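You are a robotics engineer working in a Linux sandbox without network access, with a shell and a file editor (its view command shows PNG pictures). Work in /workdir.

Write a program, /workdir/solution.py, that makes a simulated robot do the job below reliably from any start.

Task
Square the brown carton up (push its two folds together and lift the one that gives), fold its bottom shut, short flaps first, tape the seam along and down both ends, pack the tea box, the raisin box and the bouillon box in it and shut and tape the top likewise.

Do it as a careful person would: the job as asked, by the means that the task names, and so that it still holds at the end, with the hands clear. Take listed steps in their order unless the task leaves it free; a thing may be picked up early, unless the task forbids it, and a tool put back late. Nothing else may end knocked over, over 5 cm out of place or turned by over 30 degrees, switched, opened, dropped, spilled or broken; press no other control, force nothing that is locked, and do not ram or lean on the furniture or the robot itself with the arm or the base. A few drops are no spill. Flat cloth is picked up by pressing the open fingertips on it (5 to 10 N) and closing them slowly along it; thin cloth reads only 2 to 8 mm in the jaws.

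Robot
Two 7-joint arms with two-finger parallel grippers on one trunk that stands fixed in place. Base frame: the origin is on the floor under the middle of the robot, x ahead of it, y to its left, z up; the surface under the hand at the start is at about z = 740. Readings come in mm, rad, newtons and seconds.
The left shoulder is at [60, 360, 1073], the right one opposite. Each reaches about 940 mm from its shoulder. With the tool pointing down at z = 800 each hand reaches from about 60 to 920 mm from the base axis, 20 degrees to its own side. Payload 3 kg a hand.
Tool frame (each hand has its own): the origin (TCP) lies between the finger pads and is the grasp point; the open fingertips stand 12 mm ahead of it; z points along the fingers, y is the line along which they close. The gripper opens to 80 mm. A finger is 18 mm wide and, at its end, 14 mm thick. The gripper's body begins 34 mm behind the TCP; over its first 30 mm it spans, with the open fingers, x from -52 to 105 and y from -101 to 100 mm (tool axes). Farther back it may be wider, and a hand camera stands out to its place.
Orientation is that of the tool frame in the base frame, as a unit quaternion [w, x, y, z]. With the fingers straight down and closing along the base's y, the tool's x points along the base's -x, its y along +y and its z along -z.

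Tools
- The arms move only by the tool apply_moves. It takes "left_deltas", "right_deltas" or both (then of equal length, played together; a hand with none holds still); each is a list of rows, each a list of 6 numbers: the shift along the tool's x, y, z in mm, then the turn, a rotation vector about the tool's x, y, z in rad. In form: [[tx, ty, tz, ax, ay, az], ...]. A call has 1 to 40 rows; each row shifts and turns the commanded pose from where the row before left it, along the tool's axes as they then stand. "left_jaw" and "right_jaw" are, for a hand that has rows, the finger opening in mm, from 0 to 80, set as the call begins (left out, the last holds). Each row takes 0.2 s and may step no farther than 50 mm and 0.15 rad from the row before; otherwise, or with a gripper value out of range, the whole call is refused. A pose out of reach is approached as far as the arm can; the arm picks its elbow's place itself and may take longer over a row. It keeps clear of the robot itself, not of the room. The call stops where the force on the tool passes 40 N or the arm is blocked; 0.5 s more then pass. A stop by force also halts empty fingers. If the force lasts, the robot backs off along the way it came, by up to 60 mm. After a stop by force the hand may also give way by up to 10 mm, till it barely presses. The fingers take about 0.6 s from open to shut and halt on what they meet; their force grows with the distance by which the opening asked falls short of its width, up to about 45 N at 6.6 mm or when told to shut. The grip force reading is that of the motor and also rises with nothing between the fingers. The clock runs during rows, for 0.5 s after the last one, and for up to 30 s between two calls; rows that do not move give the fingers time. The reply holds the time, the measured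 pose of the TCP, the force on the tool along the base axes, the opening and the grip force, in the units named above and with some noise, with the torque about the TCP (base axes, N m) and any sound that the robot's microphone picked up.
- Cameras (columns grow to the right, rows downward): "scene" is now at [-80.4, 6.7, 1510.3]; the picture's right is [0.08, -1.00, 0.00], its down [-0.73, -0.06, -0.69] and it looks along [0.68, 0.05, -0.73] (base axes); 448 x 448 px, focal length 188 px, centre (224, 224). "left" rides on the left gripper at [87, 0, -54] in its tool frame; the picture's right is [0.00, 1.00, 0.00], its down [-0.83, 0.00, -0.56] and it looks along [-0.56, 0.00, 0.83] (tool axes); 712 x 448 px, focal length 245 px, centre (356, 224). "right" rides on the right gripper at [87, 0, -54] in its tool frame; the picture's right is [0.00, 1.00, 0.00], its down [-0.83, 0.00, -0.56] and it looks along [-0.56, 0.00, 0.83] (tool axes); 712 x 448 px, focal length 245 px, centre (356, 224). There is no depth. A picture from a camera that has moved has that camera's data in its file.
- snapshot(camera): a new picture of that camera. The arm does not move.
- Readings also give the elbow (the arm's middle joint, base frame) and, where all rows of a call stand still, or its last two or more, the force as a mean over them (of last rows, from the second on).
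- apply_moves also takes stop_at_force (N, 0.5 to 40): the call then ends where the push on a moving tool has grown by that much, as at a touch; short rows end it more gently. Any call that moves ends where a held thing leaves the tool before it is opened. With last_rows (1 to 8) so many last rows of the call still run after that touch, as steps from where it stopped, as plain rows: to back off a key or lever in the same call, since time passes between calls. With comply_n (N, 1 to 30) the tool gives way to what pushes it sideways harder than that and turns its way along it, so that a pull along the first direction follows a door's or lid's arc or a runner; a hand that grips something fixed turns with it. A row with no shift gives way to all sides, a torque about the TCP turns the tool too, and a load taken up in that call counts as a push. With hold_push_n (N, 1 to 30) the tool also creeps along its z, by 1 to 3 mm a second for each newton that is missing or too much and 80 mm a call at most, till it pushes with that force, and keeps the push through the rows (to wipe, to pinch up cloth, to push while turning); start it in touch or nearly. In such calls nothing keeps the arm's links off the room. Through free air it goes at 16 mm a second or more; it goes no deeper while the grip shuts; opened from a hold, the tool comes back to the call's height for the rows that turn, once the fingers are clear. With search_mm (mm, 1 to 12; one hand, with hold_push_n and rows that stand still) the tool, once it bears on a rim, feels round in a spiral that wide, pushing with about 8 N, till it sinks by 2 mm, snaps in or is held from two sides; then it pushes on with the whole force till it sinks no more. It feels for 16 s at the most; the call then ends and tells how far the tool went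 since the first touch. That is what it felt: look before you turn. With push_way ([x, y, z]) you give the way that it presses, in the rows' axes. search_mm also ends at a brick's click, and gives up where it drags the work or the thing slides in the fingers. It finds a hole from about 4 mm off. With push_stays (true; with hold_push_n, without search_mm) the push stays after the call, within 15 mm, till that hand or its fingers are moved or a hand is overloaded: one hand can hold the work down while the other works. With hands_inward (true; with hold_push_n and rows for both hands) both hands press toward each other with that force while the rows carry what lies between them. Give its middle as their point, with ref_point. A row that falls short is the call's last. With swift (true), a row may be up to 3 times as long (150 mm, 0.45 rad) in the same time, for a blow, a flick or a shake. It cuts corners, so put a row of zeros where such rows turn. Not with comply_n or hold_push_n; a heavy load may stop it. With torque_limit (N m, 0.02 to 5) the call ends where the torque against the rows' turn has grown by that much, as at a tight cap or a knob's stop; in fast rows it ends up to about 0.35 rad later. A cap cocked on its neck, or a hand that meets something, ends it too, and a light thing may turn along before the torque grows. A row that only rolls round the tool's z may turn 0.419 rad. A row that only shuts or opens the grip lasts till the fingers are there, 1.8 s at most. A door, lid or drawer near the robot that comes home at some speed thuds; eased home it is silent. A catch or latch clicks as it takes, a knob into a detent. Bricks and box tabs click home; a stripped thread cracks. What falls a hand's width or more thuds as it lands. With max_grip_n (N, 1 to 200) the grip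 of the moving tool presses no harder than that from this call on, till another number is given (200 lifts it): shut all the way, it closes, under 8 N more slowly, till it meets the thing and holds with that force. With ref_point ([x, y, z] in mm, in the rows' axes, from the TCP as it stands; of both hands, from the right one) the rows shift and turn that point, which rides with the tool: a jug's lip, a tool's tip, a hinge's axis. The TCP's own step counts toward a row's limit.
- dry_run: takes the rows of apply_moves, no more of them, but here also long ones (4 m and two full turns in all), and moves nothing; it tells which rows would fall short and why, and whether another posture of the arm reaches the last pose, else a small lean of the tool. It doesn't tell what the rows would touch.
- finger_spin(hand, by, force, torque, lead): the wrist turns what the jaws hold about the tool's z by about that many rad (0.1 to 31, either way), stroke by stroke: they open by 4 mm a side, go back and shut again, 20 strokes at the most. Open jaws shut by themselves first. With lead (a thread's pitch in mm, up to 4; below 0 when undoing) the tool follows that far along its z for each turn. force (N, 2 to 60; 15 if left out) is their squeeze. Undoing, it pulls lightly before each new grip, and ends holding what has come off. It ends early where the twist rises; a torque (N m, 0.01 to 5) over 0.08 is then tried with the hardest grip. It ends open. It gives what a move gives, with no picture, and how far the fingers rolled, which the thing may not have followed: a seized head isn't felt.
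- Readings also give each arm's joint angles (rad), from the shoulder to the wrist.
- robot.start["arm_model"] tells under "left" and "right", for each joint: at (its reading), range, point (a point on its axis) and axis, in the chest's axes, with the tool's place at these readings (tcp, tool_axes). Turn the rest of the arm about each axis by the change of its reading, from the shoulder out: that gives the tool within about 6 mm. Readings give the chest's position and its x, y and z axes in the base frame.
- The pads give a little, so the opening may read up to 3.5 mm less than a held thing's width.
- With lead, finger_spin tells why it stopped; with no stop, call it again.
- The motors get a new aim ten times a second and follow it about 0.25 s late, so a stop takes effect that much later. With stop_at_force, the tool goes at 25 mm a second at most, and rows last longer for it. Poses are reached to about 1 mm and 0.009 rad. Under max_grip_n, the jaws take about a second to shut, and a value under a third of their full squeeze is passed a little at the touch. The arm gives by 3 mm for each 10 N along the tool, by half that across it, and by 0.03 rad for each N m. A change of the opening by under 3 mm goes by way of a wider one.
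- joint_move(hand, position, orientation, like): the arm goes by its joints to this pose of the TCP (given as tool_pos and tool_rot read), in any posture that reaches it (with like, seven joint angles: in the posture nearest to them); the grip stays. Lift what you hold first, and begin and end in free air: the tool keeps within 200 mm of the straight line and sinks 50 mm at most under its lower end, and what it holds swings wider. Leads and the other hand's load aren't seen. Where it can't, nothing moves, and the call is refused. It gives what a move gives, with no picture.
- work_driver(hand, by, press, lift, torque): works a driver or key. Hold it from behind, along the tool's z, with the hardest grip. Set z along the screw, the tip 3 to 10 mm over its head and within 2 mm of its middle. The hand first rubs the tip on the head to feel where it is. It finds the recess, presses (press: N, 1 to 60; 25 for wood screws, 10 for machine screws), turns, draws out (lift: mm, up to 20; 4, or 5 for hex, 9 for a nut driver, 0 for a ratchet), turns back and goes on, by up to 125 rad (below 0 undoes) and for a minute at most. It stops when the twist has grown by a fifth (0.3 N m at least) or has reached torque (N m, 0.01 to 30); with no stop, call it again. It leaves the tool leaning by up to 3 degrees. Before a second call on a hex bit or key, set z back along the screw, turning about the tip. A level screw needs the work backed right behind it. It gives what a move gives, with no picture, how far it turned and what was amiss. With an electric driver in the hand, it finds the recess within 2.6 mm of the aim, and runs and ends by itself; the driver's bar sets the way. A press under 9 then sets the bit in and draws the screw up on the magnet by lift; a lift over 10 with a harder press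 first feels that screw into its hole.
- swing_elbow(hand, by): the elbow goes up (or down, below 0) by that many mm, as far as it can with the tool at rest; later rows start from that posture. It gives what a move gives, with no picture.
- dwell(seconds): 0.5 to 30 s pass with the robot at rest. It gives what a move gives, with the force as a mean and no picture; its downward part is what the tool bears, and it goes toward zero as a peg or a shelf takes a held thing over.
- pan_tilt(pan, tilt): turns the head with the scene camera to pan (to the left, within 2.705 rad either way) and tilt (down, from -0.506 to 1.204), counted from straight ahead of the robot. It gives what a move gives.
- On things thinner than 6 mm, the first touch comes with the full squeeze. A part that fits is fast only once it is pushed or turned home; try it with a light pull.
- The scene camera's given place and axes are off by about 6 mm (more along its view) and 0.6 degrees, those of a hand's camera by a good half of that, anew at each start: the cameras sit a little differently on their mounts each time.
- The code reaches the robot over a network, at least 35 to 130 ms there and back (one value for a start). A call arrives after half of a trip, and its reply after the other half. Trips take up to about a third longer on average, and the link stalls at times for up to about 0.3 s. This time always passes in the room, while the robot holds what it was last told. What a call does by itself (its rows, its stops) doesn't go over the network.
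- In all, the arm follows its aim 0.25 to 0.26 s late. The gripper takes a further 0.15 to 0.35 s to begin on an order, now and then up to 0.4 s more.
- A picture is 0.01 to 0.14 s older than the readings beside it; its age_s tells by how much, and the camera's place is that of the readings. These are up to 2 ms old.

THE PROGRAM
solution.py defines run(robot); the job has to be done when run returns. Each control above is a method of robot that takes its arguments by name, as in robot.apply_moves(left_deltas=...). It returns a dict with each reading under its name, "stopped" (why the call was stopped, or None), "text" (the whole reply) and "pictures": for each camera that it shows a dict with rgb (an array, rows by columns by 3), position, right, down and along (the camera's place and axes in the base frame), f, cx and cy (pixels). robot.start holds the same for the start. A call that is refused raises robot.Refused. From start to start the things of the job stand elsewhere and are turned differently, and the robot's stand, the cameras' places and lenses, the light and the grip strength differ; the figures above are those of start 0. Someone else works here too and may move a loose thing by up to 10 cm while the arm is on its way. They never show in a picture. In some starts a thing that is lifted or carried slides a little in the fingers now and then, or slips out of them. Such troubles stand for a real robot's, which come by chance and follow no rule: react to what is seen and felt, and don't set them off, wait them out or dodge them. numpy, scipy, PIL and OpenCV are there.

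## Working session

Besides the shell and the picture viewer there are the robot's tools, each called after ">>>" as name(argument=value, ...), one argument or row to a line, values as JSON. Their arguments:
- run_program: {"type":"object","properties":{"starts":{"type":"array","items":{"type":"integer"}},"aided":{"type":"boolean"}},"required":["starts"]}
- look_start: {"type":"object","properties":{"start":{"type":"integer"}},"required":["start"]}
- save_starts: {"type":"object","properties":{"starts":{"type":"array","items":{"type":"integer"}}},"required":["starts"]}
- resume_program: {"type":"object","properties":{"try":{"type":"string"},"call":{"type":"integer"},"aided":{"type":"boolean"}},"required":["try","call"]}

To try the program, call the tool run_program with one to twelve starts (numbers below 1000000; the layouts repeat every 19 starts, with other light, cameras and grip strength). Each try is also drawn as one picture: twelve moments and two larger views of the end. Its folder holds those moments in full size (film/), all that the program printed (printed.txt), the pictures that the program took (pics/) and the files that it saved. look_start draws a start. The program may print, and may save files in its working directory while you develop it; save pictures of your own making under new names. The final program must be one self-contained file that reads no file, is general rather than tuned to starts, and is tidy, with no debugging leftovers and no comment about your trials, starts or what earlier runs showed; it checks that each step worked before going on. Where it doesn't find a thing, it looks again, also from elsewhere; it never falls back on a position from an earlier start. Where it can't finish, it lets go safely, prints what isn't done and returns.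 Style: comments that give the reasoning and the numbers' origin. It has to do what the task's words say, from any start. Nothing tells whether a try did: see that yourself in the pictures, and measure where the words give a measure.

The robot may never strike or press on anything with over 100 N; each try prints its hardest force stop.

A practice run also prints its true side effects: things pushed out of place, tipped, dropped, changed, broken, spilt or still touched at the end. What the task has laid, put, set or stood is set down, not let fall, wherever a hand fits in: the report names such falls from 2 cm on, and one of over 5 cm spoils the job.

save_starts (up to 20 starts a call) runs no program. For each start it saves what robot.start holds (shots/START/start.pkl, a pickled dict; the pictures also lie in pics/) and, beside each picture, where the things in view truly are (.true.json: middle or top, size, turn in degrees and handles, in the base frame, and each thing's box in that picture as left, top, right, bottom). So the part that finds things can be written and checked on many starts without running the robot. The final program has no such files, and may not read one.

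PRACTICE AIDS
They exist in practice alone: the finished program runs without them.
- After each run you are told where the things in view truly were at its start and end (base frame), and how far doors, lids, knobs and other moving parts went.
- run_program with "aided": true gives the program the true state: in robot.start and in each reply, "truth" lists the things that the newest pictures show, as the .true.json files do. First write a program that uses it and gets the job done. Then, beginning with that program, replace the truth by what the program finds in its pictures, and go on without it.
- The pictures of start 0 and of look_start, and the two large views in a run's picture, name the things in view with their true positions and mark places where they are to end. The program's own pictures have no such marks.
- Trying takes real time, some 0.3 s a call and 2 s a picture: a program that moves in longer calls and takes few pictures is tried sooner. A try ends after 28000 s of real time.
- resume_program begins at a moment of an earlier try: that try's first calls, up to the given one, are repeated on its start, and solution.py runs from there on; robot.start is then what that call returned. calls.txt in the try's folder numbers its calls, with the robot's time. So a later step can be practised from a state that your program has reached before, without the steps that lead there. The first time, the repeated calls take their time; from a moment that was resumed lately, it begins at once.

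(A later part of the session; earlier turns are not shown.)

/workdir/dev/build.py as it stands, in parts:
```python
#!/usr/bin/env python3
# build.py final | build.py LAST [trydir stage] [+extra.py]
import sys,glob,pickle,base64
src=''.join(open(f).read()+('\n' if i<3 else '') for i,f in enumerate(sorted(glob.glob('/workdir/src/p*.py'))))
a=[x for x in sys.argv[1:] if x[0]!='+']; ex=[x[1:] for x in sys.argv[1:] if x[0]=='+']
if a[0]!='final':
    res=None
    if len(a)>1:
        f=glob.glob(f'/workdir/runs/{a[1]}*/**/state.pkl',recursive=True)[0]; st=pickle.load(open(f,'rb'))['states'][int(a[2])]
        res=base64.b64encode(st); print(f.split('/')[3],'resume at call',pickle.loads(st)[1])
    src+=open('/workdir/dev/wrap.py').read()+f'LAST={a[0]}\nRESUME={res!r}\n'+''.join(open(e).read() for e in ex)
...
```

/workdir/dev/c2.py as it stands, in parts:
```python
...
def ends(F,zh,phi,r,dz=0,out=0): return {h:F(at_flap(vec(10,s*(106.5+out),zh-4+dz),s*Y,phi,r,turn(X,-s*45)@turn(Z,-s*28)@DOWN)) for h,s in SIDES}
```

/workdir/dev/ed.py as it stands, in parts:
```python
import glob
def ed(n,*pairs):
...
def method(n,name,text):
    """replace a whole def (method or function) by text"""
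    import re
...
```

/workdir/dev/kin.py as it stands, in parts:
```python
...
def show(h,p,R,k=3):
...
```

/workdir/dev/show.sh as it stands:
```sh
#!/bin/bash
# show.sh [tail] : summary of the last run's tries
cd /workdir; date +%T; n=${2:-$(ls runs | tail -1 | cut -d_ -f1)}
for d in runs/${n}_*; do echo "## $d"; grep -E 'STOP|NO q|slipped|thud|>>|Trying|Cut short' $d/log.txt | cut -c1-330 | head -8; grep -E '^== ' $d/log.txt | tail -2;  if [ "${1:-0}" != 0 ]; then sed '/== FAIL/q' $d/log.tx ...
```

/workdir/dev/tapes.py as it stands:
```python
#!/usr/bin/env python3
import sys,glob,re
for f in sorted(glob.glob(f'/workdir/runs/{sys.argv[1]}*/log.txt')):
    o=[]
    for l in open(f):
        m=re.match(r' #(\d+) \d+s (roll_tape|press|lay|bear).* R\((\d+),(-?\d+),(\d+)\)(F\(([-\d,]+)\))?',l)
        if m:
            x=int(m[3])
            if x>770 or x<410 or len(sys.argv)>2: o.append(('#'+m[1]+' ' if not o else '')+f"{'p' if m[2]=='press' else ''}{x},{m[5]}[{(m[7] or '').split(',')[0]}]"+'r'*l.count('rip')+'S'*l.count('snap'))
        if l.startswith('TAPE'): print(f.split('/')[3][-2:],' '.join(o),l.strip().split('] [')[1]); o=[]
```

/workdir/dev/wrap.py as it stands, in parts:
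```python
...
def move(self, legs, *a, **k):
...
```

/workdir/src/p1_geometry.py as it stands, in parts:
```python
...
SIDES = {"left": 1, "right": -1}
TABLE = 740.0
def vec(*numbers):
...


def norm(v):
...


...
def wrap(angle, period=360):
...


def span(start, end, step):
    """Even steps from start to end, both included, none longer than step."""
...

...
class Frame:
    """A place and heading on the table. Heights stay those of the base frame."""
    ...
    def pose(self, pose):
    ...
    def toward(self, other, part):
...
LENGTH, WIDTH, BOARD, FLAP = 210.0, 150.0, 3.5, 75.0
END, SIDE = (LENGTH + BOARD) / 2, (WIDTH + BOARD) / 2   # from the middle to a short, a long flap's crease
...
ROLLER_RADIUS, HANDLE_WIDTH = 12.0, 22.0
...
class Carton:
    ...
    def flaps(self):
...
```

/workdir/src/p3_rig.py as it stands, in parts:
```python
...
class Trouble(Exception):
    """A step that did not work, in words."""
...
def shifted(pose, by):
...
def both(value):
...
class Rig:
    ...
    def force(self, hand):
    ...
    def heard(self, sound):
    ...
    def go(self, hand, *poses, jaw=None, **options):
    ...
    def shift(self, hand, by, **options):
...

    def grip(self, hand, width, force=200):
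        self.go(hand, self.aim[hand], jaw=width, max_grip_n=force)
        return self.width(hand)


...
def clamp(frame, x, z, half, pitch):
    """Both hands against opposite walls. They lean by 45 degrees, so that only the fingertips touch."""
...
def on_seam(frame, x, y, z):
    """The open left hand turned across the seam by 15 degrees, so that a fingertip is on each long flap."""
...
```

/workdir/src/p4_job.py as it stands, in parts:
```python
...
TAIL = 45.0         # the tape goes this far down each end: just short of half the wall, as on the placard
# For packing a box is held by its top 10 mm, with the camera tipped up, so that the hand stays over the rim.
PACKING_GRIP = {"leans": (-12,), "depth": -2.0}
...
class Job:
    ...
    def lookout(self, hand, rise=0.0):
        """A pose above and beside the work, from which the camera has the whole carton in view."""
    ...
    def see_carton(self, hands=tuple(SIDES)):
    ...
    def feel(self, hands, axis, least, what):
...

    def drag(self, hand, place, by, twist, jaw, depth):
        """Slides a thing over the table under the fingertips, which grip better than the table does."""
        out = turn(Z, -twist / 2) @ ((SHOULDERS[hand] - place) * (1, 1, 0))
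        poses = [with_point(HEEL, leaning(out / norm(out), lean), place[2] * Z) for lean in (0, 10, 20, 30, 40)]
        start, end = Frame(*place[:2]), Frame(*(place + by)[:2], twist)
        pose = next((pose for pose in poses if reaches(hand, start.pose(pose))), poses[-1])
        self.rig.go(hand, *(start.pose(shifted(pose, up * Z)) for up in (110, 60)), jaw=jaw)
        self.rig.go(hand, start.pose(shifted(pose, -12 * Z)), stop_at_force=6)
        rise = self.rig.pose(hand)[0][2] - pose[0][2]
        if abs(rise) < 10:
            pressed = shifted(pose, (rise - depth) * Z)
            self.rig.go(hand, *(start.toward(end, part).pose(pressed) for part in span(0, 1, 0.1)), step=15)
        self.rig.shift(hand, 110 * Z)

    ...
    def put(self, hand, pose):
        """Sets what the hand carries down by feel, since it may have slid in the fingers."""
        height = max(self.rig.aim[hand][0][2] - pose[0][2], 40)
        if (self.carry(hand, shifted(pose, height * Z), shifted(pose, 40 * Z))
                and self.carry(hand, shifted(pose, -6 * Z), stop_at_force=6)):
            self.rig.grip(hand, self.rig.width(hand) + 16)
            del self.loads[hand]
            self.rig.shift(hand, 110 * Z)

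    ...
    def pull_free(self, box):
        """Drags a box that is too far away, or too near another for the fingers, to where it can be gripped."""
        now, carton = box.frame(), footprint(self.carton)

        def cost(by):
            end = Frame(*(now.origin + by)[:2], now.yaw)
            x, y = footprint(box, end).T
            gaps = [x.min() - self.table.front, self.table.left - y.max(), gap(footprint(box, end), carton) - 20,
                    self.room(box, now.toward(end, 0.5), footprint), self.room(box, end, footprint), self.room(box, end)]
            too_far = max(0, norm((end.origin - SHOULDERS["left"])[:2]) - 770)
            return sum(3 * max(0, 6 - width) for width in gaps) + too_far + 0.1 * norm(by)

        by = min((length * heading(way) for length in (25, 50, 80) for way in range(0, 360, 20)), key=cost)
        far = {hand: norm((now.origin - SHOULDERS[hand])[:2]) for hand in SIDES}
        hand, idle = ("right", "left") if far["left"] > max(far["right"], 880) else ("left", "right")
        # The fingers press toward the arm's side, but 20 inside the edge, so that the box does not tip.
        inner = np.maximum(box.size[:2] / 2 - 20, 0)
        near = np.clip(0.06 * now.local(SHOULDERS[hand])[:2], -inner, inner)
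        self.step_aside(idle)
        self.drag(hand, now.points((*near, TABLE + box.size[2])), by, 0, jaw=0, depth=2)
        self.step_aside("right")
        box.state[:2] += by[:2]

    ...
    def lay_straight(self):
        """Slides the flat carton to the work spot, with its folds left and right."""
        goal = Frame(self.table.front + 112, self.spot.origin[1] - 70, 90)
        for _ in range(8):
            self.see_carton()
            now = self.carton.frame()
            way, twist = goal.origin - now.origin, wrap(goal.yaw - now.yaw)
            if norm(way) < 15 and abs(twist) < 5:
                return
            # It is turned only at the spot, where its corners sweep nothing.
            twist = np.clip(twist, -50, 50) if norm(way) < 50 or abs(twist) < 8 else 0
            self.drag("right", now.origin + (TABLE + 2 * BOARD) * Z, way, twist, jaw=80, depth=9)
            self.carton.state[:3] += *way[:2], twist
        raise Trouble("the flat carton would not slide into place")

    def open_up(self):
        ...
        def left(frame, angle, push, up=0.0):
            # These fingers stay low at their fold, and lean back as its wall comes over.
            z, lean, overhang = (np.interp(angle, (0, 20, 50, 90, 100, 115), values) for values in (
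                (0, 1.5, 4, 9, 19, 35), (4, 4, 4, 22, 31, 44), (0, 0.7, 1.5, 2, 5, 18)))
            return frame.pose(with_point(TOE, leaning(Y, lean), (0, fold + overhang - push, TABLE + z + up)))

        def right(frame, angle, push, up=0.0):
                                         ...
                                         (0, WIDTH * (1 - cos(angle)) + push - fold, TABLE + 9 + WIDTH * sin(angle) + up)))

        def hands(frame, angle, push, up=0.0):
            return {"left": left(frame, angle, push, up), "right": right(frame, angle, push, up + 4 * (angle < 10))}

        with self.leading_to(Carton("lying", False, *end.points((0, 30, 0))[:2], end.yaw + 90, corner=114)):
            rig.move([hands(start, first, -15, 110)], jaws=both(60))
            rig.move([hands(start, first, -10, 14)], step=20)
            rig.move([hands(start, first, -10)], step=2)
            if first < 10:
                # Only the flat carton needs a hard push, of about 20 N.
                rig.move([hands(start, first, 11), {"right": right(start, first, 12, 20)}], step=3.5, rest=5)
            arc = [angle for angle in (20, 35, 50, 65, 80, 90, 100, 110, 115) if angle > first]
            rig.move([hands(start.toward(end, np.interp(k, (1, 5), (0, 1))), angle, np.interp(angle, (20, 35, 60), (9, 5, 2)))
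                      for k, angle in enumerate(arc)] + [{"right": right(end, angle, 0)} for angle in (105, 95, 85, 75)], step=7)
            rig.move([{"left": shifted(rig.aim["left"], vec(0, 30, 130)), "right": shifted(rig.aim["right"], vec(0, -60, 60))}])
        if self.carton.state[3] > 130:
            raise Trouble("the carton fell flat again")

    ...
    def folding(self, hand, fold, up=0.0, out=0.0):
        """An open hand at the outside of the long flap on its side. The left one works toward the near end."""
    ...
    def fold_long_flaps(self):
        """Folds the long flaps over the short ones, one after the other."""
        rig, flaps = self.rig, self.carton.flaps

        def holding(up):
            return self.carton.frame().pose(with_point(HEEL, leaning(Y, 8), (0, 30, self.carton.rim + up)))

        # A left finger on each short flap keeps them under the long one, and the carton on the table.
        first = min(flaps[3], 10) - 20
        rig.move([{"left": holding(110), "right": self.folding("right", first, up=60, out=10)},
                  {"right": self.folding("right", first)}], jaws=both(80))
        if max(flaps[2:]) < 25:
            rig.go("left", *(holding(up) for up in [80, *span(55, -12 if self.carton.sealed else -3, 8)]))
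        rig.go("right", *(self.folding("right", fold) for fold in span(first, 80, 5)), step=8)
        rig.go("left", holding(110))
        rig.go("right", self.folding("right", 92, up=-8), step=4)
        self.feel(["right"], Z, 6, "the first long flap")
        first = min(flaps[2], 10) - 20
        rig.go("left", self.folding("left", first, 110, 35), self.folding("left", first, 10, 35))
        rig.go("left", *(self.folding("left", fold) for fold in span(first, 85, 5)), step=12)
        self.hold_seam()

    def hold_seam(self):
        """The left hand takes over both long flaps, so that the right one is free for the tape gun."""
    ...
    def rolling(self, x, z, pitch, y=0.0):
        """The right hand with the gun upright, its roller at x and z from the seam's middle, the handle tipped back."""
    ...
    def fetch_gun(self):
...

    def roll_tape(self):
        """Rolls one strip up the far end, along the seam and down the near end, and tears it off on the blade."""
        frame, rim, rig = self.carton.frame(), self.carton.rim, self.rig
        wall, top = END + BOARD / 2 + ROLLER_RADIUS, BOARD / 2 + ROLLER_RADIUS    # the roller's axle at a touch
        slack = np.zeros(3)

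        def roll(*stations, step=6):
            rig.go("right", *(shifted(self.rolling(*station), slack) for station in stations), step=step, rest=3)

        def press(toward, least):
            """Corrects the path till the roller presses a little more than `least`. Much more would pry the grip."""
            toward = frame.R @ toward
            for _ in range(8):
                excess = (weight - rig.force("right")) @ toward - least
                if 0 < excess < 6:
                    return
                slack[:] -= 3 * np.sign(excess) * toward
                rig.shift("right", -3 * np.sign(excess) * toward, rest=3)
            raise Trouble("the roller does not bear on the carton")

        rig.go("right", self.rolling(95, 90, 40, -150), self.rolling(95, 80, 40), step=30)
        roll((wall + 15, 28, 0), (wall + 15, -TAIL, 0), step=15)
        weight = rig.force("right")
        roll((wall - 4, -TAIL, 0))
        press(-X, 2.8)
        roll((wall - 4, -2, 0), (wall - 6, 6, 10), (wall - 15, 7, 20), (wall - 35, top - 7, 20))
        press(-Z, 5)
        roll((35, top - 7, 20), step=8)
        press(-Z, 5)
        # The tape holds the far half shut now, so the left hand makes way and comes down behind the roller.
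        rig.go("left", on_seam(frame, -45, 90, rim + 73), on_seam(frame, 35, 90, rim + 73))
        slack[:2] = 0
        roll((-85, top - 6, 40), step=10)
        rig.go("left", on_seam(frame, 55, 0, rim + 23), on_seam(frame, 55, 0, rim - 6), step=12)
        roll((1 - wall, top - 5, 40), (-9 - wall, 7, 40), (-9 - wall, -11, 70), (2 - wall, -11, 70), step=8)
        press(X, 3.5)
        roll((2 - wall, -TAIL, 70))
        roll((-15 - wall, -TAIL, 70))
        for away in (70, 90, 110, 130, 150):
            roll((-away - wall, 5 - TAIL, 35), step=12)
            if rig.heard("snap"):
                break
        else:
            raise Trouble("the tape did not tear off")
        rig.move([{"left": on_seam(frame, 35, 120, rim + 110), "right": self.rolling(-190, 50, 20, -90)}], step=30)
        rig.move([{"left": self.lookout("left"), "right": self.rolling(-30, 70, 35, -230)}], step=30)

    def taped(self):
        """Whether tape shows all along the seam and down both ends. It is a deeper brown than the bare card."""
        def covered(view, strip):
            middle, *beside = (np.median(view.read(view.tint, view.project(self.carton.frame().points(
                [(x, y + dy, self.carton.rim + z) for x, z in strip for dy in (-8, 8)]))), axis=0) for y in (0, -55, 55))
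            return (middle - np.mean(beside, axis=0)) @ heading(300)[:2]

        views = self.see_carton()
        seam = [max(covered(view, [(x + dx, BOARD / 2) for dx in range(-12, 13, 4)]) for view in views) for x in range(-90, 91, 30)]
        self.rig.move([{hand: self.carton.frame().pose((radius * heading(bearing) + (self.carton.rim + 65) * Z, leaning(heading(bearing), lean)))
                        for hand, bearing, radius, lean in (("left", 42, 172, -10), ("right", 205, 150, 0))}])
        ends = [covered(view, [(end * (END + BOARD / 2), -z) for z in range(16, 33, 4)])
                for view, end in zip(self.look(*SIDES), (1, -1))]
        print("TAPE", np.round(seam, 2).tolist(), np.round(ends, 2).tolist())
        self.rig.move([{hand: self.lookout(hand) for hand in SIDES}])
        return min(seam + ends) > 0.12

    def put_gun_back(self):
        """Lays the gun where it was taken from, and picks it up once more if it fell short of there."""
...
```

```bash
cd /workdir && python3 - <<'E'
import sys; sys.path.insert(0,'dev')
from ed import *
ed(3,'''    def grip(self, hand''','''    def press(self, hand, toward, least, weight=0.0):
        """Shifts the hand till it presses with `least` or a little more, or what it holds pries the jaws apart."""
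        width, way = self.width(hand), 0.0
        for _ in range(9):
            excess = (weight - self.force(hand)) @ toward - least
            if 0 < excess < 6 or self.width(hand) > width + 0.6:
                return way * toward
            # The arm gives by about 1 mm for each newton at the roller.
            step = np.clip(2 - excess, -4, 4)
            self.shift(hand, step * toward, rest=5)
            way += step
        raise Trouble(f"the {hand} hand does not bear on the carton")

    def grip(self, hand''')
ed(4,'''            z, lean, overhang = (np.interp(angle, (0, 20, 50, 90, 100, 115), values) for values in (
                (0, 1.5, 4, 9, 19, 35), (4, 4, 4, 22, 31, 44), (0, 0.7, 1.5, 2, 5, 18)))''',
'''            z, lean, overhang = (np.interp(angle, (0, 50, 65, 90, 100, 115), values) for values in (
                (3.3, 4.5, 8, 13, 20, 35), (2, 4, 11, 22, 31, 44), (0, 1.5, 0.5, 2, 5, 18)))''',
'''# These fingers stay low at their fold, and lean back as its wall comes over.''',
'''# These fingers stay 3 over the table, on which they would jam, and lean back as their wall comes over.''',
'''            rig.move([hands(start, first, -10)], step=2)
            if first < 10:
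                # Only the flat carton needs a hard push, of about 20 N.
                rig.move([hands(start, first, 11), {"right": right(start, first, 12, 20)}], step=3.5, rest=5)
            arc = [angle for angle in (20, 35, 50, 65, 80, 90, 100, 110, 115) if angle > first]
            rig.move([hands(start.toward(end, np.interp(k, (1, 5), (0, 1))), angle, np.interp(angle, (20, 35, 60), (9, 5, 2)))
                      for k, angle in enumerate(arc)] + [{"right": right(end, angle, 0)} for angle in (105, 95, 85, 75)], step=7)
''','''            rig.move([hands(start, first, -10, up) for up in (-2, 0)], step=2)
            # Only the flat carton needs a hard push, of about 20 N.
            arc = [hands(start.toward(end, np.interp(angle, (max(first, 60), 105), (0, 1))), angle,
                         np.interp(angle, (8, 20, 35, 60), (11, 9, 5, 2))) for angle in span(first, 115, 8)]
            rig.move(arc[:2], step=3, rest=5)
            rig.move(arc[2:] + [{"right": right(end, angle, 0)} for angle in (105, 95, 85, 75)], step=7.5)
''',
'''            self.drag("right", now.origin + (TABLE + 2 * BOARD) * Z, way, twist, jaw=80, depth=9)''',
'''            # Friction lets it turn much more easily while it also slides, so a turn goes by a detour.
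            self.drag("right", now.origin + (TABLE + 2 * BOARD) * Z, [way / 2 - min(40, 3 * abs(twist)) * Y, way], twist, 80, 9)''',
'if norm(way) < 15 and abs(twist) < 5:','if norm(way) < 15 and abs(twist) < 7:',
'by, 0, jaw=0, depth=2)','[by], 0, jaw=0, depth=2)',
'def drag(self, hand, place, by, twist','def drag(self, hand, place, path, twist',
'''        start, end = Frame(*place[:2]), Frame(*(place + by)[:2], twist)
''','''        start, *stops = (Frame(*(place + by)[:2], twist * k / len(path)) for k, by in enumerate([0] + path))
''',
'''self.rig.go(hand, *(start.toward(end, part).pose(pressed) for part in span(0, 1, 0.1)), step=15)''',
'''self.rig.go(hand, *(frame.pose(pressed) for frame in [start] + stops), step=8)''',
'height = max(self.rig.aim[hand][0][2] - pose[0][2], 40)','height = np.clip(self.rig.aim[hand][0][2] - pose[0][2], 40, 200)',
'''        self.hold_seam()

    def hold_seam''','''        # The left hand takes over both long flaps, so that the right one is free for the tape gun.
        rig.go("left", *(on_seam(self.carton.frame(), -45, 0, self.carton.rim + up) for up in (7, -6)), step=6)
        rig.go("right", self.folding("right", 90, up=40), self.lookout("right"))
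        rig.press("left", -Z, HOLD)
        flaps[:] = 90
        self.see_carton(["right"])

    def hold_seam''',
'# For packing a box','HOLD = 16.0         # pressed down this hard, the carton stays put under the roller\n# For packing a box')
method(4,'hold_seam','''
    def hold_down(self, x, y):
        above, near, on = (on_seam(self.carton.frame(), x, y, self.carton.rim + up) for up in (70, 12, -6))
        self.rig.go("left", above, near, jaw=80, step=25)
        self.rig.go("left", on, step=4, rest=3)
        self.rig.press("left", -Z, HOLD)
''')
method(4,'roll_tape','''
    def roll_tape(self):
        """Rolls one strip up the far end, along the seam and down the near end, and tears it off on the blade."""
        frame, rim, rig = self.carton.frame(), self.carton.rim, self.rig
        wall, top = END + BOARD / 2 + ROLLER_RADIUS, BOARD / 2 + ROLLER_RADIUS    # the roller's axle at a touch
        slack = np.zeros(3)

        def roll(*stations, step=6):
            rig.go("right", *(shifted(self.rolling(*station), slack) for station in stations), step=step, rest=5)

        def press(toward, least):
            slack[:] += rig.press("right", frame.R @ toward, least, weight)

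        rig.go("right", self.rolling(95, 90, 40, -150), self.rolling(95, 80, 30), step=30)
        roll((wall + 15, 28, 0), (wall + 15, -TAIL, 0), step=15)
        # The tape sticks from about 4 N on. The handle points along the push as nearly as the arm can reach.
        weight = rig.force("right")
        roll((wall - 6, -TAIL, 0))
        press(-X, 5.2)
        roll((wall - 6, -2, 0), (wall - 8, 6, 5), (wall - 17, 7, 10), (wall - 35, top - 7, 10))
        press(-Z, 7)
        roll((35, top - 7, 10), step=8)
        press(-Z, 7)
        # The tape holds the far half shut now, so the left hand makes way and comes down behind the roller.
        rig.go("left", on_seam(frame, -45, 120, rim + 73), on_seam(frame, 35, 120, rim + 73))
        slack[:2] = 0
        roll((-85, top - 7, 35), step=10)
        press(-Z, 6)
        self.hold_down(55, 25)
        roll((1 - wall, top - 6, 40), (-9 - wall, 7, 40), (-9 - wall, -11, 85), (5 - wall, -11, 85), step=8)
        press(X, 6)
        roll((6 - wall, -TAIL, 85))
        press(X, 6)
        roll((-25 - wall, -TAIL, 85))
        for away in (70, 90, 110, 130, 150):
            roll((-away - wall, 5 - TAIL, 35), step=12)
            if rig.heard("snap"):
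                break
        else:
            raise Trouble("the tape did not tear off")
        rig.move([{"left": on_seam(frame, 35, 120, rim + 110), "right": self.rolling(-190, 50, 20, -90)}], step=30)
        rig.move([{"left": self.lookout("left"), "right": self.rolling(-30, 70, 35, -230)}], step=30)
''')
method(4,'tape','''
    def turn_round(self):
        """Turns the shut carton by half a turn between both hands, in the three strokes that the arms can reach."""
        def hands(frame, room, up=0.0):
            return clamp(frame, 0, self.carton.middle + 10 + up, half + room, -35)

        for quarter, half, yaw in ((0, SIDE, 48), (90, END, 132), (0, SIDE, 0)):
            start, end = self.carton.frame(quarter), Frame(*self.spot.origin[:2], yaw - quarter)
            self.rig.move([hands(start, 30, 130), hands(start, 28)], jaws=both(50))
            self.rig.move([hands(start, room) for room in (18, 11, 6, 1, -3.5)], rest=3)
            self.feel(SIDES, start.R @ Y, 3, "the carton")
            self.rig.move([hands(start.toward(end, part), -3.5, 1) for part in span(0, 1, 0.06)], step=12)
            self.rig.move([hands(end, room) for room in (3, 10, 28)] + [hands(end, 30, 130)])
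            self.carton.state[:3] = *end.origin[:2], wrap(yaw, 180)
            self.see_carton()

    def tape(self):
        for _ in range(3):
            if self.rig.force("left")[2] < HOLD / 2:
                if min(self.carton.flaps[2:]) < 80:
                    self.fold_long_flaps()
                else:
                    self.hold_down(-45, 0)
            self.fetch_gun()
            self.roll_tape()
            self.put_gun_back()
            seam, far_end, near_end = self.taped()
            if seam and near_end:
                if far_end:
                    return
                # At the far end the gun is a long lever, too long for a weak grip. At the near end it is not.
                self.turn_round()
        raise Trouble("the tape does not cover the seam and both ends")
''')
ed(4,'return min(seam + ends) > 0.12','return vec(min(seam), *ends) > 0.12','all along the seam and down both ends. It is a deeper brown than the bare card','along the seam, down the far end and down the near one. It is a deeper brown than the card')
E
dev/build.py 99
```

```text
(no output)
```

>>> run_program(
  starts=[45,47,50,52,55,6],
  aided=true,
)

```text
start 45: the program ran to its end; ended at 668 s after 310 calls; force stops 0; side effects: none; picture: runs/052_start45/film.png
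truly, at the start (base frame, mm): tea box middle [632.0, 131.0, 760.0], turned 120.0 degrees; brown carton inside top [794.0, -224.0, 818.0], turned -159.0 degrees; raisin box middle [727.0, -18.0, 755.0], turned 151.0 degrees; bouillon box middle [773.0, 171.0, 756.0], turned 154.0 degrees; brown carton back bottom flap middle [638.0, -237.0, 751.0], turned to 0.0 degrees (shut 90.0, open 0.0); brown carton right bottom flap middle [612.0, -252.0, 744.0], turned to -0.0 degrees (shut 90.0, open 0.0); brown carton back wall middle [670.0, -320.0, 751.0], turned to 178.0 degrees (shut 90.0, open 0.0); brown carton back top flap middle [703.0, -403.0, 751.0], turned to 0.0 degrees (shut 90.0, open 0.0); brown carton front bottom flap middle [778.0, -183.0, 742.0], turned to 0.0 degrees (shut 90.0, open 0.0); brown carton left bottom flap middle [807.0, -175.0, 748.0], turned to 0.0 degrees (shut 90.0, open 0.0); brown carton left wall middle [838.0, -254.0, 748.0], turned to 2.0 degrees (shut 90.0, open 0.0); brown carton front top flap middle [842.0, -348.0, 742.0], turned to 0.0 degrees (shut 90.0, open 0.0); brown carton left top flap middle [869.0, -334.0, 748.0], turned to 0.0 degrees (shut 90.0, open 0.0)
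truly, at the end (base frame, mm): brown carton middle [642.0, 52.0, 792.0], turned 0.0 degrees; brown carton front top flap middle [643.0, 14.0, 843.0], turned to 90.3 degrees (shut 90.0, open 0.0); brown carton back top flap middle [650.0, -64.0, 843.0], turned to 90.1 degrees (shut 90.0, open 0.0); brown carton left top flap middle [578.0, -24.0, 839.0], turned to 90.0 degrees (shut 90.0, open 0.0); brown carton back wall middle [650.0, -102.0, 792.0], turned to 92.6 degrees (shut 90.0, open 0.0); brown carton right top flap middle [715.0, -26.0, 839.0], turned to 90.0 degrees (shut 90.0, open 0.0); brown carton left wall middle [539.0, -26.0, 792.0], turned to 87.4 degrees (shut 90.0, open 0.0); brown carton right wall middle [753.0, -24.0, 792.0], turned to 87.4 degrees (shut 90.0, open 0.0)
truly, parts that move: brown carton back bottom flap turns from 90 (shut) to 0 (open) degrees: 0 at the start, -0.9 to 90.3 on the way, 90 at the end; brown carton right bottom flap turns from 90 (shut) to 0 (open) degrees: -0 at the start, -0 to 114.5 on the way, 89.7 at the end; brown carton back wall turns from 90 (shut) to 0 (open) degrees: 178 at the start, 45.5 to 178 on the way, 92.6 at the end; brown carton back top flap turns from 90 (shut) to 0 (open) degrees: 0 at the start, -0.7 to 90.3 on the way, 90.1 at the end; brown carton front bottom flap turns from 90 (shut) to 0 (open) degrees: 0 at the start, -0.9 to 90.3 on the way, 90 at the end; brown carton left bottom flap turns from 90 (shut) to 0 (open) degrees: 0 at the start, 0 to 113.9 on the way, 89.7 at the end; brown carton left wall turns from 90 (shut) to 0 (open) degrees: 2 at the start, 2 to 134.5 on the way, 87.4 at the end; brown carton front top flap turns from 90 (shut) to 0 (open) degrees: 0 at the start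, -125.4 to 90.3 on the way, 90.3 at the end
ok

start 47: the program ran to its end; ended at 658 s after 309 calls; force stops 0; side effects: none; picture: runs/052_start47/film.png
truly, at the start (base frame, mm): tea box middle [590.0, -45.0, 760.0], turned -165.0 degrees; brown carton inside top [797.0, -232.0, 818.0], turned -172.0 degrees; raisin box middle [793.0, -64.0, 755.0], turned -75.0 degrees; bouillon box middle [754.0, 132.0, 756.0], turned 164.0 degrees; brown carton right top flap middle [637.0, -385.0, 744.0], turned to -0.0 degrees (shut 90.0, open 0.0); brown carton back top flap middle [667.0, -385.0, 751.0], turned to 0.0 degrees (shut 90.0, open 0.0); brown carton right wall middle [625.0, -301.0, 744.0], turned to 2.0 degrees (shut 90.0, open 0.0); brown carton back wall middle [655.0, -297.0, 751.0], turned to 178.0 degrees (shut 90.0, open 0.0); brown carton right bottom flap middle [613.0, -217.0, 744.0], turned to -0.0 degrees (shut 90.0, open 0.0); brown carton back bottom flap middle [642.0, -209.0, 751.0], turned to 0.0 degrees (shut 90.0, open 0.0); brown carton front top flap middle [816.0, -364.0, 742.0], turned to 0.0 degrees (shut 90.0, open 0.0); brown carton left top flap middle [845.0, -356.0, 748.0], turned to 0.0 degrees (shut 90.0, open 0.0); brown carton left wall middle [833.0, -271.0, 748.0], turned to 2.0 degrees (shut 90.0, open 0.0); red tape gun middle [754.0, -666.0, 769.0], turned 10.0 degrees; brown carton front bottom flap middle [791.0, -188.0, 742.0], turned to 0.0 degrees (shut 90.0, open 0.0)
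truly, at the end (base frame, mm): brown carton middle [638.0, 52.0, 792.0], turned 1.0 degrees; brown carton front top flap middle [639.0, 14.0, 843.0], turned to 90.3 degrees (shut 90.0, open 0.0); brown carton back top flap middle [647.0, -63.0, 843.0], turned to 90.1 degrees (shut 90.0, open 0.0); brown carton left top flap middle [574.0, -24.0, 839.0], turned to 90.0 degrees (shut 90.0, open 0.0); brown carton back wall middle [647.0, -101.0, 792.0], turned to 92.6 degrees (shut 90.0, open 0.0); brown carton right top flap middle [711.0, -25.0, 839.0], turned to 90.0 degrees (shut 90.0, open 0.0); brown carton left wall middle [536.0, -27.0, 792.0], turned to 87.4 degrees (shut 90.0, open 0.0); brown carton right wall middle [749.0, -23.0, 792.0], turned to 87.4 degrees (shut 90.0, open 0.0)
truly, parts that move: brown carton right top flap turns from 90 (shut) to 0 (open) degrees: -0 at the start, -116.8 to 112.1 on the way, 90 at the end; brown carton back top flap turns from 90 (shut) to 0 (open) degrees: 0 at the start, -0.9 to 90.3 on the way, 90.1 at the end; brown carton right wall turns from 90 (shut) to 0 (open) degrees: 2 at the start, 2 to 134.8 on the way, 87.4 at the end; brown carton back wall turns from 90 (shut) to 0 (open) degrees: 178 at the start, 45.2 to 178 on the way, 92.6 at the end; brown carton right bottom flap turns from 90 (shut) to 0 (open) degrees: -0 at the start, -0 to 113 on the way, 89.7 at the end; brown carton back bottom flap turns from 90 (shut) to 0 (open) degrees: 0 at the start, -0.7 to 90.3 on the way, 90 at the end; brown carton front top flap turns from 90 (shut) to 0 (open) degrees: 0 at the start, -127.6 to 90.3 on the way, 90.3 at the end; brown carton left top flap turns from 90 (shut) to 0 (open) degrees: 0 at the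 start, -116.4 to 114.5 on the way, 90 at the end
ok

start 50: the program ran to its end; ended at 292 s after 148 calls; force stops 0; side effects: carton back bottom is still touched; carton front bottom is still touched; picture: runs/052_start50/film.png
truly, at the start (base frame, mm): brown carton middle [711.0, -83.0, 742.0], turned -82.0 degrees; tea box middle [690.0, 248.0, 760.0], turned -150.0 degrees; brown carton inside top [667.0, -89.0, 818.0], turned -82.0 degrees; raisin box middle [867.0, 195.0, 755.0], turned 22.0 degrees; bouillon box middle [687.0, 390.0, 756.0], turned -153.0 degrees; brown carton back bottom flap middle [642.0, -243.0, 751.0], turned to 0.0 degrees (shut 90.0, open 0.0); brown carton back wall middle [730.0, -232.0, 751.0], turned to 178.0 degrees (shut 90.0, open 0.0); brown carton front bottom flap middle [623.0, -95.0, 742.0], turned to 0.0 degrees (shut 90.0, open 0.0); brown carton left bottom flap middle [623.0, -64.0, 748.0], turned to 0.0 degrees (shut 90.0, open 0.0); brown carton back top flap middle [818.0, -220.0, 751.0], turned to 0.0 degrees (shut 90.0, open 0.0); brown carton left wall middle [707.0, -53.0, 748.0], turned to 2.0 degrees (shut 90.0, open 0.0); red tape gun middle [753.0, -503.0, 769.0], turned 10.0 degrees; brown carton front top flap middle [799.0, -71.0, 742.0], turned to 0.0 degrees (shut 90.0, open 0.0); brown carton left top flap middle [791.0, -42.0, 748.0], turned to 0.0 degrees (shut 90.0, open 0.0)
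truly, at the end (base frame, mm): brown carton middle [653.0, 75.0, 866.0], turned 173.0 degrees; tea box middle [690.0, 248.0, 760.0], turned -150.0 degrees; brown carton inside top [643.0, -1.0, 911.0], turned 173.0 degrees; raisin box middle [569.0, 423.0, 755.0], turned -90.0 degrees; bouillon box middle [687.0, 390.0, 756.0], turned -153.0 degrees; brown carton right bottom flap middle [573.0, 7.0, 913.0], turned to 90.0 degrees (shut 90.0, open 0.0); brown carton front bottom flap middle [648.0, 37.0, 917.0], turned to 90.3 degrees (shut 90.0, open 0.0); brown carton back bottom flap middle [634.0, -39.0, 917.0], turned to 90.3 degrees (shut 90.0, open 0.0); brown carton right wall middle [535.0, 13.0, 866.0], turned to 88.5 degrees (shut 90.0, open 0.0); brown carton back wall middle [630.0, -77.0, 866.0], turned to 91.5 degrees (shut 90.0, open 0.0); brown carton right top flap middle [535.0, 13.0, 781.0], turned to -0.0 degrees (shut 90.0, open 0.0); brown carton left wall middle [747.0, -15.0, 866.0], turned to 88.5 degrees (shut 90.0, open 0.0); brown carton back top flap middle [630.0, -76.0, 778.0], turned to 1.9 degrees (shut 90.0, open 0.0); brown carton left top flap middle [747.0, -15.0, 781.0], turned to 0.0 degrees (shut 90.0, open 0.0); red tape gun middle [583.0, -470.0, 781.0], turned -2.0 degrees
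truly, parts that move: brown carton back bottom flap turns from 90 (shut) to 0 (open) degrees: 0 at the start, -0.9 to 90.3 on the way, 90.3 at the end; brown carton back wall turns from 90 (shut) to 0 (open) degrees: 178 at the start, 48.7 to 178 on the way, 91.5 at the end; brown carton front bottom flap turns from 90 (shut) to 0 (open) degrees: 0 at the start, -1.3 to 90.3 on the way, 90.3 at the end; brown carton left bottom flap turns from 90 (shut) to 0 (open) degrees: 0 at the start, 0 to 110.4 on the way, 90 at the end; brown carton back top flap turns from 90 (shut) to 0 (open) degrees: 0 at the start, -0.5 to 3.9 on the way, 1.9 at the end; brown carton left wall turns from 90 (shut) to 0 (open) degrees: 2 at the start, 2 to 131.3 on the way, 88.5 at the end; brown carton front top flap turns from 90 (shut) to 0 (open) degrees: 0 at the start, -1.5 to 1.9 on the way, -0.5 at the end; brown carton left top flap turns from 90 (shut) to 0 (open) degrees: 0 at the start, 0 to 0 on the way, 0 at the end
FAIL 8 Trouble('the tape gun is not to be seen')

start 52: the program ran to its end; ended at 682 s after 317 calls; force stops 0; side effects: none; picture: runs/052_start52/film.png
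truly, at the start (base frame, mm): brown carton middle [764.0, -213.0, 742.0], turned -100.0 degrees; tea box middle [736.0, 12.0, 760.0], turned 100.0 degrees; brown carton inside top [720.0, -205.0, 818.0], turned -100.0 degrees; raisin box middle [875.0, 80.0, 755.0], turned 5.0 degrees; bouillon box middle [753.0, 199.0, 756.0], turned -29.0 degrees; brown carton back bottom flap middle [650.0, -345.0, 751.0], turned to 0.0 degrees (shut 90.0, open 0.0); brown carton front bottom flap middle [676.0, -198.0, 742.0], turned to 0.0 degrees (shut 90.0, open 0.0); brown carton back wall middle [738.0, -361.0, 751.0], turned to 178.0 degrees (shut 90.0, open 0.0); brown carton left bottom flap middle [685.0, -169.0, 748.0], turned to 0.0 degrees (shut 90.0, open 0.0); brown carton left wall middle [769.0, -183.0, 748.0], turned to 2.0 degrees (shut 90.0, open 0.0); brown carton back top flap middle [825.0, -376.0, 751.0], turned to 0.0 degrees (shut 90.0, open 0.0); brown carton front top flap middle [851.0, -228.0, 742.0], turned to 0.0 degrees (shut 90.0, open 0.0); brown carton left top flap middle [853.0, -198.0, 748.0], turned to 0.0 degrees (shut 90.0, open 0.0)
truly, at the end (base frame, mm): brown carton middle [665.0, 54.0, 792.0], turned 0.0 degrees; brown carton front top flap middle [665.0, 15.0, 843.0], turned to 90.3 degrees (shut 90.0, open 0.0); brown carton back top flap middle [672.0, -62.0, 843.0], turned to 90.1 degrees (shut 90.0, open 0.0); brown carton left top flap middle [600.0, -22.0, 839.0], turned to 90.0 degrees (shut 90.0, open 0.0); brown carton back wall middle [672.0, -100.0, 792.0], turned to 92.6 degrees (shut 90.0, open 0.0); brown carton right top flap middle [737.0, -25.0, 839.0], turned to 90.0 degrees (shut 90.0, open 0.0); brown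 carton left wall middle [562.0, -23.0, 792.0], turned to 87.4 degrees (shut 90.0, open 0.0); brown carton right wall middle [775.0, -23.0, 792.0], turned to 87.4 degrees (shut 90.0, open 0.0)
truly, parts that move: brown carton back bottom flap turns from 90 (shut) to 0 (open) degrees: 0 at the start, -1.1 to 90.3 on the way, 90 at the end; brown carton front bottom flap turns from 90 (shut) to 0 (open) degrees: 0 at the start, -1.1 to 90.3 on the way, 90 at the end; brown carton back wall turns from 90 (shut) to 0 (open) degrees: 178 at the start, 46.2 to 178 on the way, 92.6 at the end; brown carton left bottom flap turns from 90 (shut) to 0 (open) degrees: 0 at the start, 0 to 114.2 on the way, 89.7 at the end; brown carton left wall turns from 90 (shut) to 0 (open) degrees: 2 at the start, 2 to 133.8 on the way, 87.4 at the end; brown carton back top flap turns from 90 (shut) to 0 (open) degrees: 0 at the start, -0.9 to 90.3 on the way, 90.1 at the end; brown carton front top flap turns from 90 (shut) to 0 (open) degrees: 0 at the start, -128.1 to 90.3 on the way, 90.3 at the end; brown carton left top flap turns from 90 (shut) to 0 (open) degrees: 0 at the start, -118.1 to 113.4 on the way, 90 at the end
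ok

start 55: the program ran to its end; ended at 639 s after 301 calls; force stops 0; side effects: none; picture: runs/052_start55/film.png
truly, at the start (base frame, mm): brown carton middle [668.0, -263.0, 742.0], turned -97.0 degrees; tea box middle [613.0, 157.0, 760.0], turned -96.0 degrees; brown carton inside top [623.0, -257.0, 818.0], turned -97.0 degrees; raisin box middle [728.0, 136.0, 755.0], turned 50.0 degrees; bouillon box middle [596.0, -52.0, 756.0], turned 36.0 degrees; brown carton back bottom flap middle [560.0, -400.0, 751.0], turned to 0.0 degrees (shut 90.0, open 0.0); brown carton back wall middle [648.0, -412.0, 751.0], turned to 178.0 degrees (shut 90.0, open 0.0); brown carton front bottom flap middle [579.0, -252.0, 742.0], turned to 0.0 degrees (shut 90.0, open 0.0); brown carton left bottom flap middle [587.0, -222.0, 748.0], turned to 0.0 degrees (shut 90.0, open 0.0); brown carton left wall middle [671.0, -233.0, 748.0], turned to 2.0 degrees (shut 90.0, open 0.0); brown carton back top flap middle [736.0, -423.0, 751.0], turned to 0.0 degrees (shut 90.0, open 0.0); brown carton front top flap middle [756.0, -274.0, 742.0], turned to 0.0 degrees (shut 90.0, open 0.0); brown carton left top flap middle [756.0, -244.0, 748.0], turned to 0.0 degrees (shut 90.0, open 0.0); red tape gun middle [738.0, -613.0, 769.0], turned -9.0 degrees
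truly, at the end (base frame, mm): brown carton middle [640.0, 55.0, 792.0], turned 0.0 degrees; brown carton front top flap middle [640.0, 17.0, 843.0], turned to 90.3 degrees (shut 90.0, open 0.0); brown carton back top flap middle [646.0, -60.0, 843.0], turned to 90.1 degrees (shut 90.0, open 0.0); brown carton left top flap middle [574.0, -20.0, 839.0], turned to 90.0 degrees (shut 90.0, open 0.0); brown carton back wall middle [646.0, -98.0, 792.0], turned to 92.5 degrees (shut 90.0, open 0.0); brown carton right top flap middle [712.0, -24.0, 839.0], turned to 90.0 degrees (shut 90.0, open 0.0); brown carton left wall middle [536.0, -21.0, 792.0], turned to 87.5 degrees (shut 90.0, open 0.0); brown carton back bottom flap middle [646.0, -60.0, 742.0], turned to 90.0 degrees (shut 90.0, open 0.0); brown carton right wall middle [750.0, -22.0, 792.0], turned to 87.5 degrees (shut 90.0, open 0.0)
truly, parts that move: brown carton back bottom flap turns from 90 (shut) to 0 (open) degrees: 0 at the start, -0.9 to 90.3 on the way, 90 at the end; brown carton back wall turns from 90 (shut) to 0 (open) degrees: 178 at the start, 48.3 to 178 on the way, 92.5 at the end; brown carton front bottom flap turns from 90 (shut) to 0 (open) degrees: 0 at the start, -0.9 to 90.3 on the way, 90 at the end; brown carton left bottom flap turns from 90 (shut) to 0 (open) degrees: 0 at the start, 0 to 114.8 on the way, 89.7 at the end; brown carton left wall turns from 90 (shut) to 0 (open) degrees: 2 at the start, 2 to 131.7 on the way, 87.5 at the end; brown carton back top flap turns from 90 (shut) to 0 (open) degrees: 0 at the start, -1.5 to 90.3 on the way, 90.1 at the end; brown carton front top flap turns from 90 (shut) to 0 (open) degrees: 0 at the start, -126 to 90.3 on the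 way, 90.3 at the end; brown carton left top flap turns from 90 (shut) to 0 (open) degrees: 0 at the start, -118.4 to 112 on the way, 90 at the end
ok

start 6: the program ran to its end; ended at 645 s after 299 calls; force stops 0; side effects: none; picture: runs/052_start6/film.png
truly, at the start (base frame, mm): brown carton middle [665.0, -10.0, 742.0], turned -94.0 degrees; tea box middle [907.0, 113.0, 760.0], turned -10.0 degrees; brown carton inside top [620.0, -6.0, 818.0], turned -94.0 degrees; raisin box middle [873.0, 258.0, 755.0], turned 142.0 degrees; bouillon box middle [665.0, 231.0, 756.0], turned 61.0 degrees; brown carton back wall middle [653.0, -159.0, 751.0], turned to 178.0 degrees (shut 90.0, open 0.0); brown carton back bottom flap middle [565.0, -152.0, 751.0], turned to 0.0 degrees (shut 90.0, open 0.0); brown carton back top flap middle [742.0, -166.0, 751.0], turned to 0.0 degrees (shut 90.0, open 0.0); brown carton front bottom flap middle [576.0, -3.0, 742.0], turned to 0.0 degrees (shut 90.0, open 0.0); brown carton left wall middle [667.0, 20.0, 748.0], turned to 2.0 degrees (shut 90.0, open 0.0); brown carton left bottom flap middle [582.0, 27.0, 748.0], turned to 0.0 degrees (shut 90.0, open 0.0); brown carton front top flap middle [753.0, -17.0, 742.0], turned to 0.0 degrees (shut 90.0, open 0.0); brown carton left top flap middle [752.0, 14.0, 748.0], turned to 0.0 degrees (shut 90.0, open 0.0); red tape gun middle [775.0, -449.0, 769.0], turned 34.0 degrees
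truly, at the end (base frame, mm): brown carton middle [638.0, 55.0, 792.0], turned 0.0 degrees; brown carton front top flap middle [638.0, 17.0, 843.0], turned to 90.3 degrees (shut 90.0, open 0.0); brown carton back top flap middle [645.0, -60.0, 843.0], turned to 90.1 degrees (shut 90.0, open 0.0); brown carton left top flap middle [573.0, -20.0, 839.0], turned to 90.0 degrees (shut 90.0, open 0.0); brown carton back wall middle [645.0, -98.0, 792.0], turned to 92.6 degrees (shut 90.0, open 0.0); brown carton right top flap middle [710.0, -22.0, 839.0], turned to 90.0 degrees (shut 90.0, open 0.0); brown carton left wall middle [535.0, -22.0, 792.0], turned to 87.4 degrees (shut 90.0, open 0.0); brown carton right wall middle [748.0, -21.0, 792.0], turned to 87.4 degrees (shut 90.0, open 0.0); red tape gun middle [773.0, -447.0, 769.0], turned 34.0 degrees
truly, parts that move: brown carton back wall turns from 90 (shut) to 0 (open) degrees: 178 at the start, 46.7 to 178 on the way, 92.6 at the end; brown carton back bottom flap turns from 90 (shut) to 0 (open) degrees: 0 at the start, -0.6 to 90.3 on the way, 90 at the end; brown carton back top flap turns from 90 (shut) to 0 (open) degrees: 0 at the start, -0.8 to 90.3 on the way, 90.1 at the end; brown carton front bottom flap turns from 90 (shut) to 0 (open) degrees: 0 at the start, -0.8 to 90.3 on the way, 90 at the end; brown carton left wall turns from 90 (shut) to 0 (open) degrees: 2 at the start, 2 to 133.3 on the way, 87.4 at the end; brown carton left bottom flap turns from 90 (shut) to 0 (open) degrees: 0 at the start, 0 to 110.2 on the way, 89.7 at the end; brown carton front top flap turns from 90 (shut) to 0 (open) degrees: 0 at the start, -127.2 to 90.3 on the way, 90.3 at the end; brown carton left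 top flap turns from 90 (shut) to 0 (open) degrees: 0 at the start, -118.6 to 117.5 on the way, 90 at the end
ok
```

```bash
cd /workdir && cat > dev/sum.sh <<'E'
#!/bin/bash
/workdir/dev/show.sh 0 $1 | sed 's/(the readings are from after the stop); the commanded pose is now the measured one//; s/; the commanded pose is now the measured one//; s/the force on the tool passed its limit//; s/approached as far as the arm can//' | cut -c1-230
E
chmod +x dev/sum.sh; dev/sum.sh; dev/tapes.py 052
```

```text
20:06:50
## runs/052_start45
== 19 tape the top (call 271, 571s)
== END ok 668s
## runs/052_start47
== 19 tape the top (call 273, 567s)
== END ok 658s
## runs/052_start50
Something slipped out of the right hand.
  FIND#90 tape gun NO q[0.0, 0.0, 0.0, 0.0, 0.0, 0.0, 0.0, 0.0] (752,-503,11) err(168.6 -33.3 12.7)
  FIND#93 tape gun NO q[0.0, 0.0, 0.0, 0.0, 0.13, 0.27, 0.24, 0.53] (752,-503,11) err(168.6 -33.3 12.7)
  FIND#95 tape gun NO q[0.0, 0.0, 0.0, 0.0, 0.13, 0.19, 0.14, 0.51] (752,-503,11) err(168.6 -33.3 12.7)
  FIND#97 tape gun NO q[0.0, 0.0, 0.0, 0.0, 0.09, 0.16, 0.16, 0.31] (752,-503,11) err(168.6 -33.3 12.7)
Trying again to tape the bottom: the tape gun is not to be seen
  FIND#115 tape gun NO q[0.0, 0.0, 0.0, 0.0, 0.0, 0.0, 0.0, 0.0] (752,-503,11) err(168.6 -33.3 12.7)
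  FIND#118 tape gun NO q[0.0, 0.0, 0.0, 0.0, 0.13, 0.36, 0.25, 0.44] (752,-503,11) err(168.6 -33.3 12.7)
== 8 tape the bottom (call 82, 169s)
== FAIL in 8: Trouble('the tape gun is not to be seen')
## runs/052_start52
  FIND#18 tea box NO q[0.0, 0.0, 0.12, 0.4, 0.34, 0.61, 0.33, 0.56] (735,11,100) err(-43.5 -86.2 -3.0)
== 19 tape the top (call 277, 581s)
== END ok 682s
## runs/052_start55
== 19 tape the top (call 263, 545s)
== END ok 639s
## runs/052_start6
== 19 tape the top (call 263, 555s)
== END ok 645s
45 #130 820,1056[0] 799,1056[4] p796,1054[4]r p794,1056[4] p791,1056[5] 353,956[-6]rr 353,922[-7]r 325,922[0] 381,1046[0] 363,1046[0]S 0.36, 0.5]
45 #279 820,983[0] 800,984[4] p797,984[4]r p794,984[4] p790,983[5] 352,882[-7]rr 352,848[-8]r 325,849[0] 383,974[0] 362,974[0]S 0.31, 0.46]
47 #133 813,1056[0] 794,1057[5]r p792,1056[5] p789,1057[6] 349,951[-7]rr 349,917[-5]r p350,917[-9] 321,919[0] 380,1043[-1] 360,1044[1]S 0.41, 0.52]
47 #281 813,982[0] 794,983[5]r 344,884[-9]rr 345,851[-9]r 318,851[0] 375,975[0] 355,975[0]S 0.4, 0.49]
52 #139 846,1056[-1] 825,1056[3] p822,1056[4]r 378,958[-9]rr 378,923[-8]r 350,925[0] 406,1050[0] 388,1050[0]S 0.54, 0.59]
52 #285 839,980[0] 821,981[4]r p819,982[5] p816,982[5] 372,882[-7]rr 373,848[-8]r 345,849[1] 402,974[0] 383,974[0]S 0.49, 0.6]
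55 #121 814,1054[0] 796,1055[5]r p794,1055[6] 348,957[-7]rr 349,924[-8]r 321,924[0] 379,1049[0] 358,1048[1]S 0.32, 0.55]
55 #271 814,980[0] 795,981[5]r p794,981[6] 347,885[-9]rr 348,852[-10]r 320,851[-1] 377,976[-1] 357,976[0]S 0.33, 0.55]
t6 #122 822,1054[-1] 802,1054[3] p799,1056[6]r 355,954[-6]rr p357,955[-9] 357,920[-10]r 329,920[-1] 386,1046[0] 366,1046[0]S 0.33, 0.48]
t6 #271 813,982[0] 794,984[5]r 345,884[-8]rr 346,849[-8]r 319,850[1] 376,974[-1] 355,976[0]S 0.34, 0.45]
```

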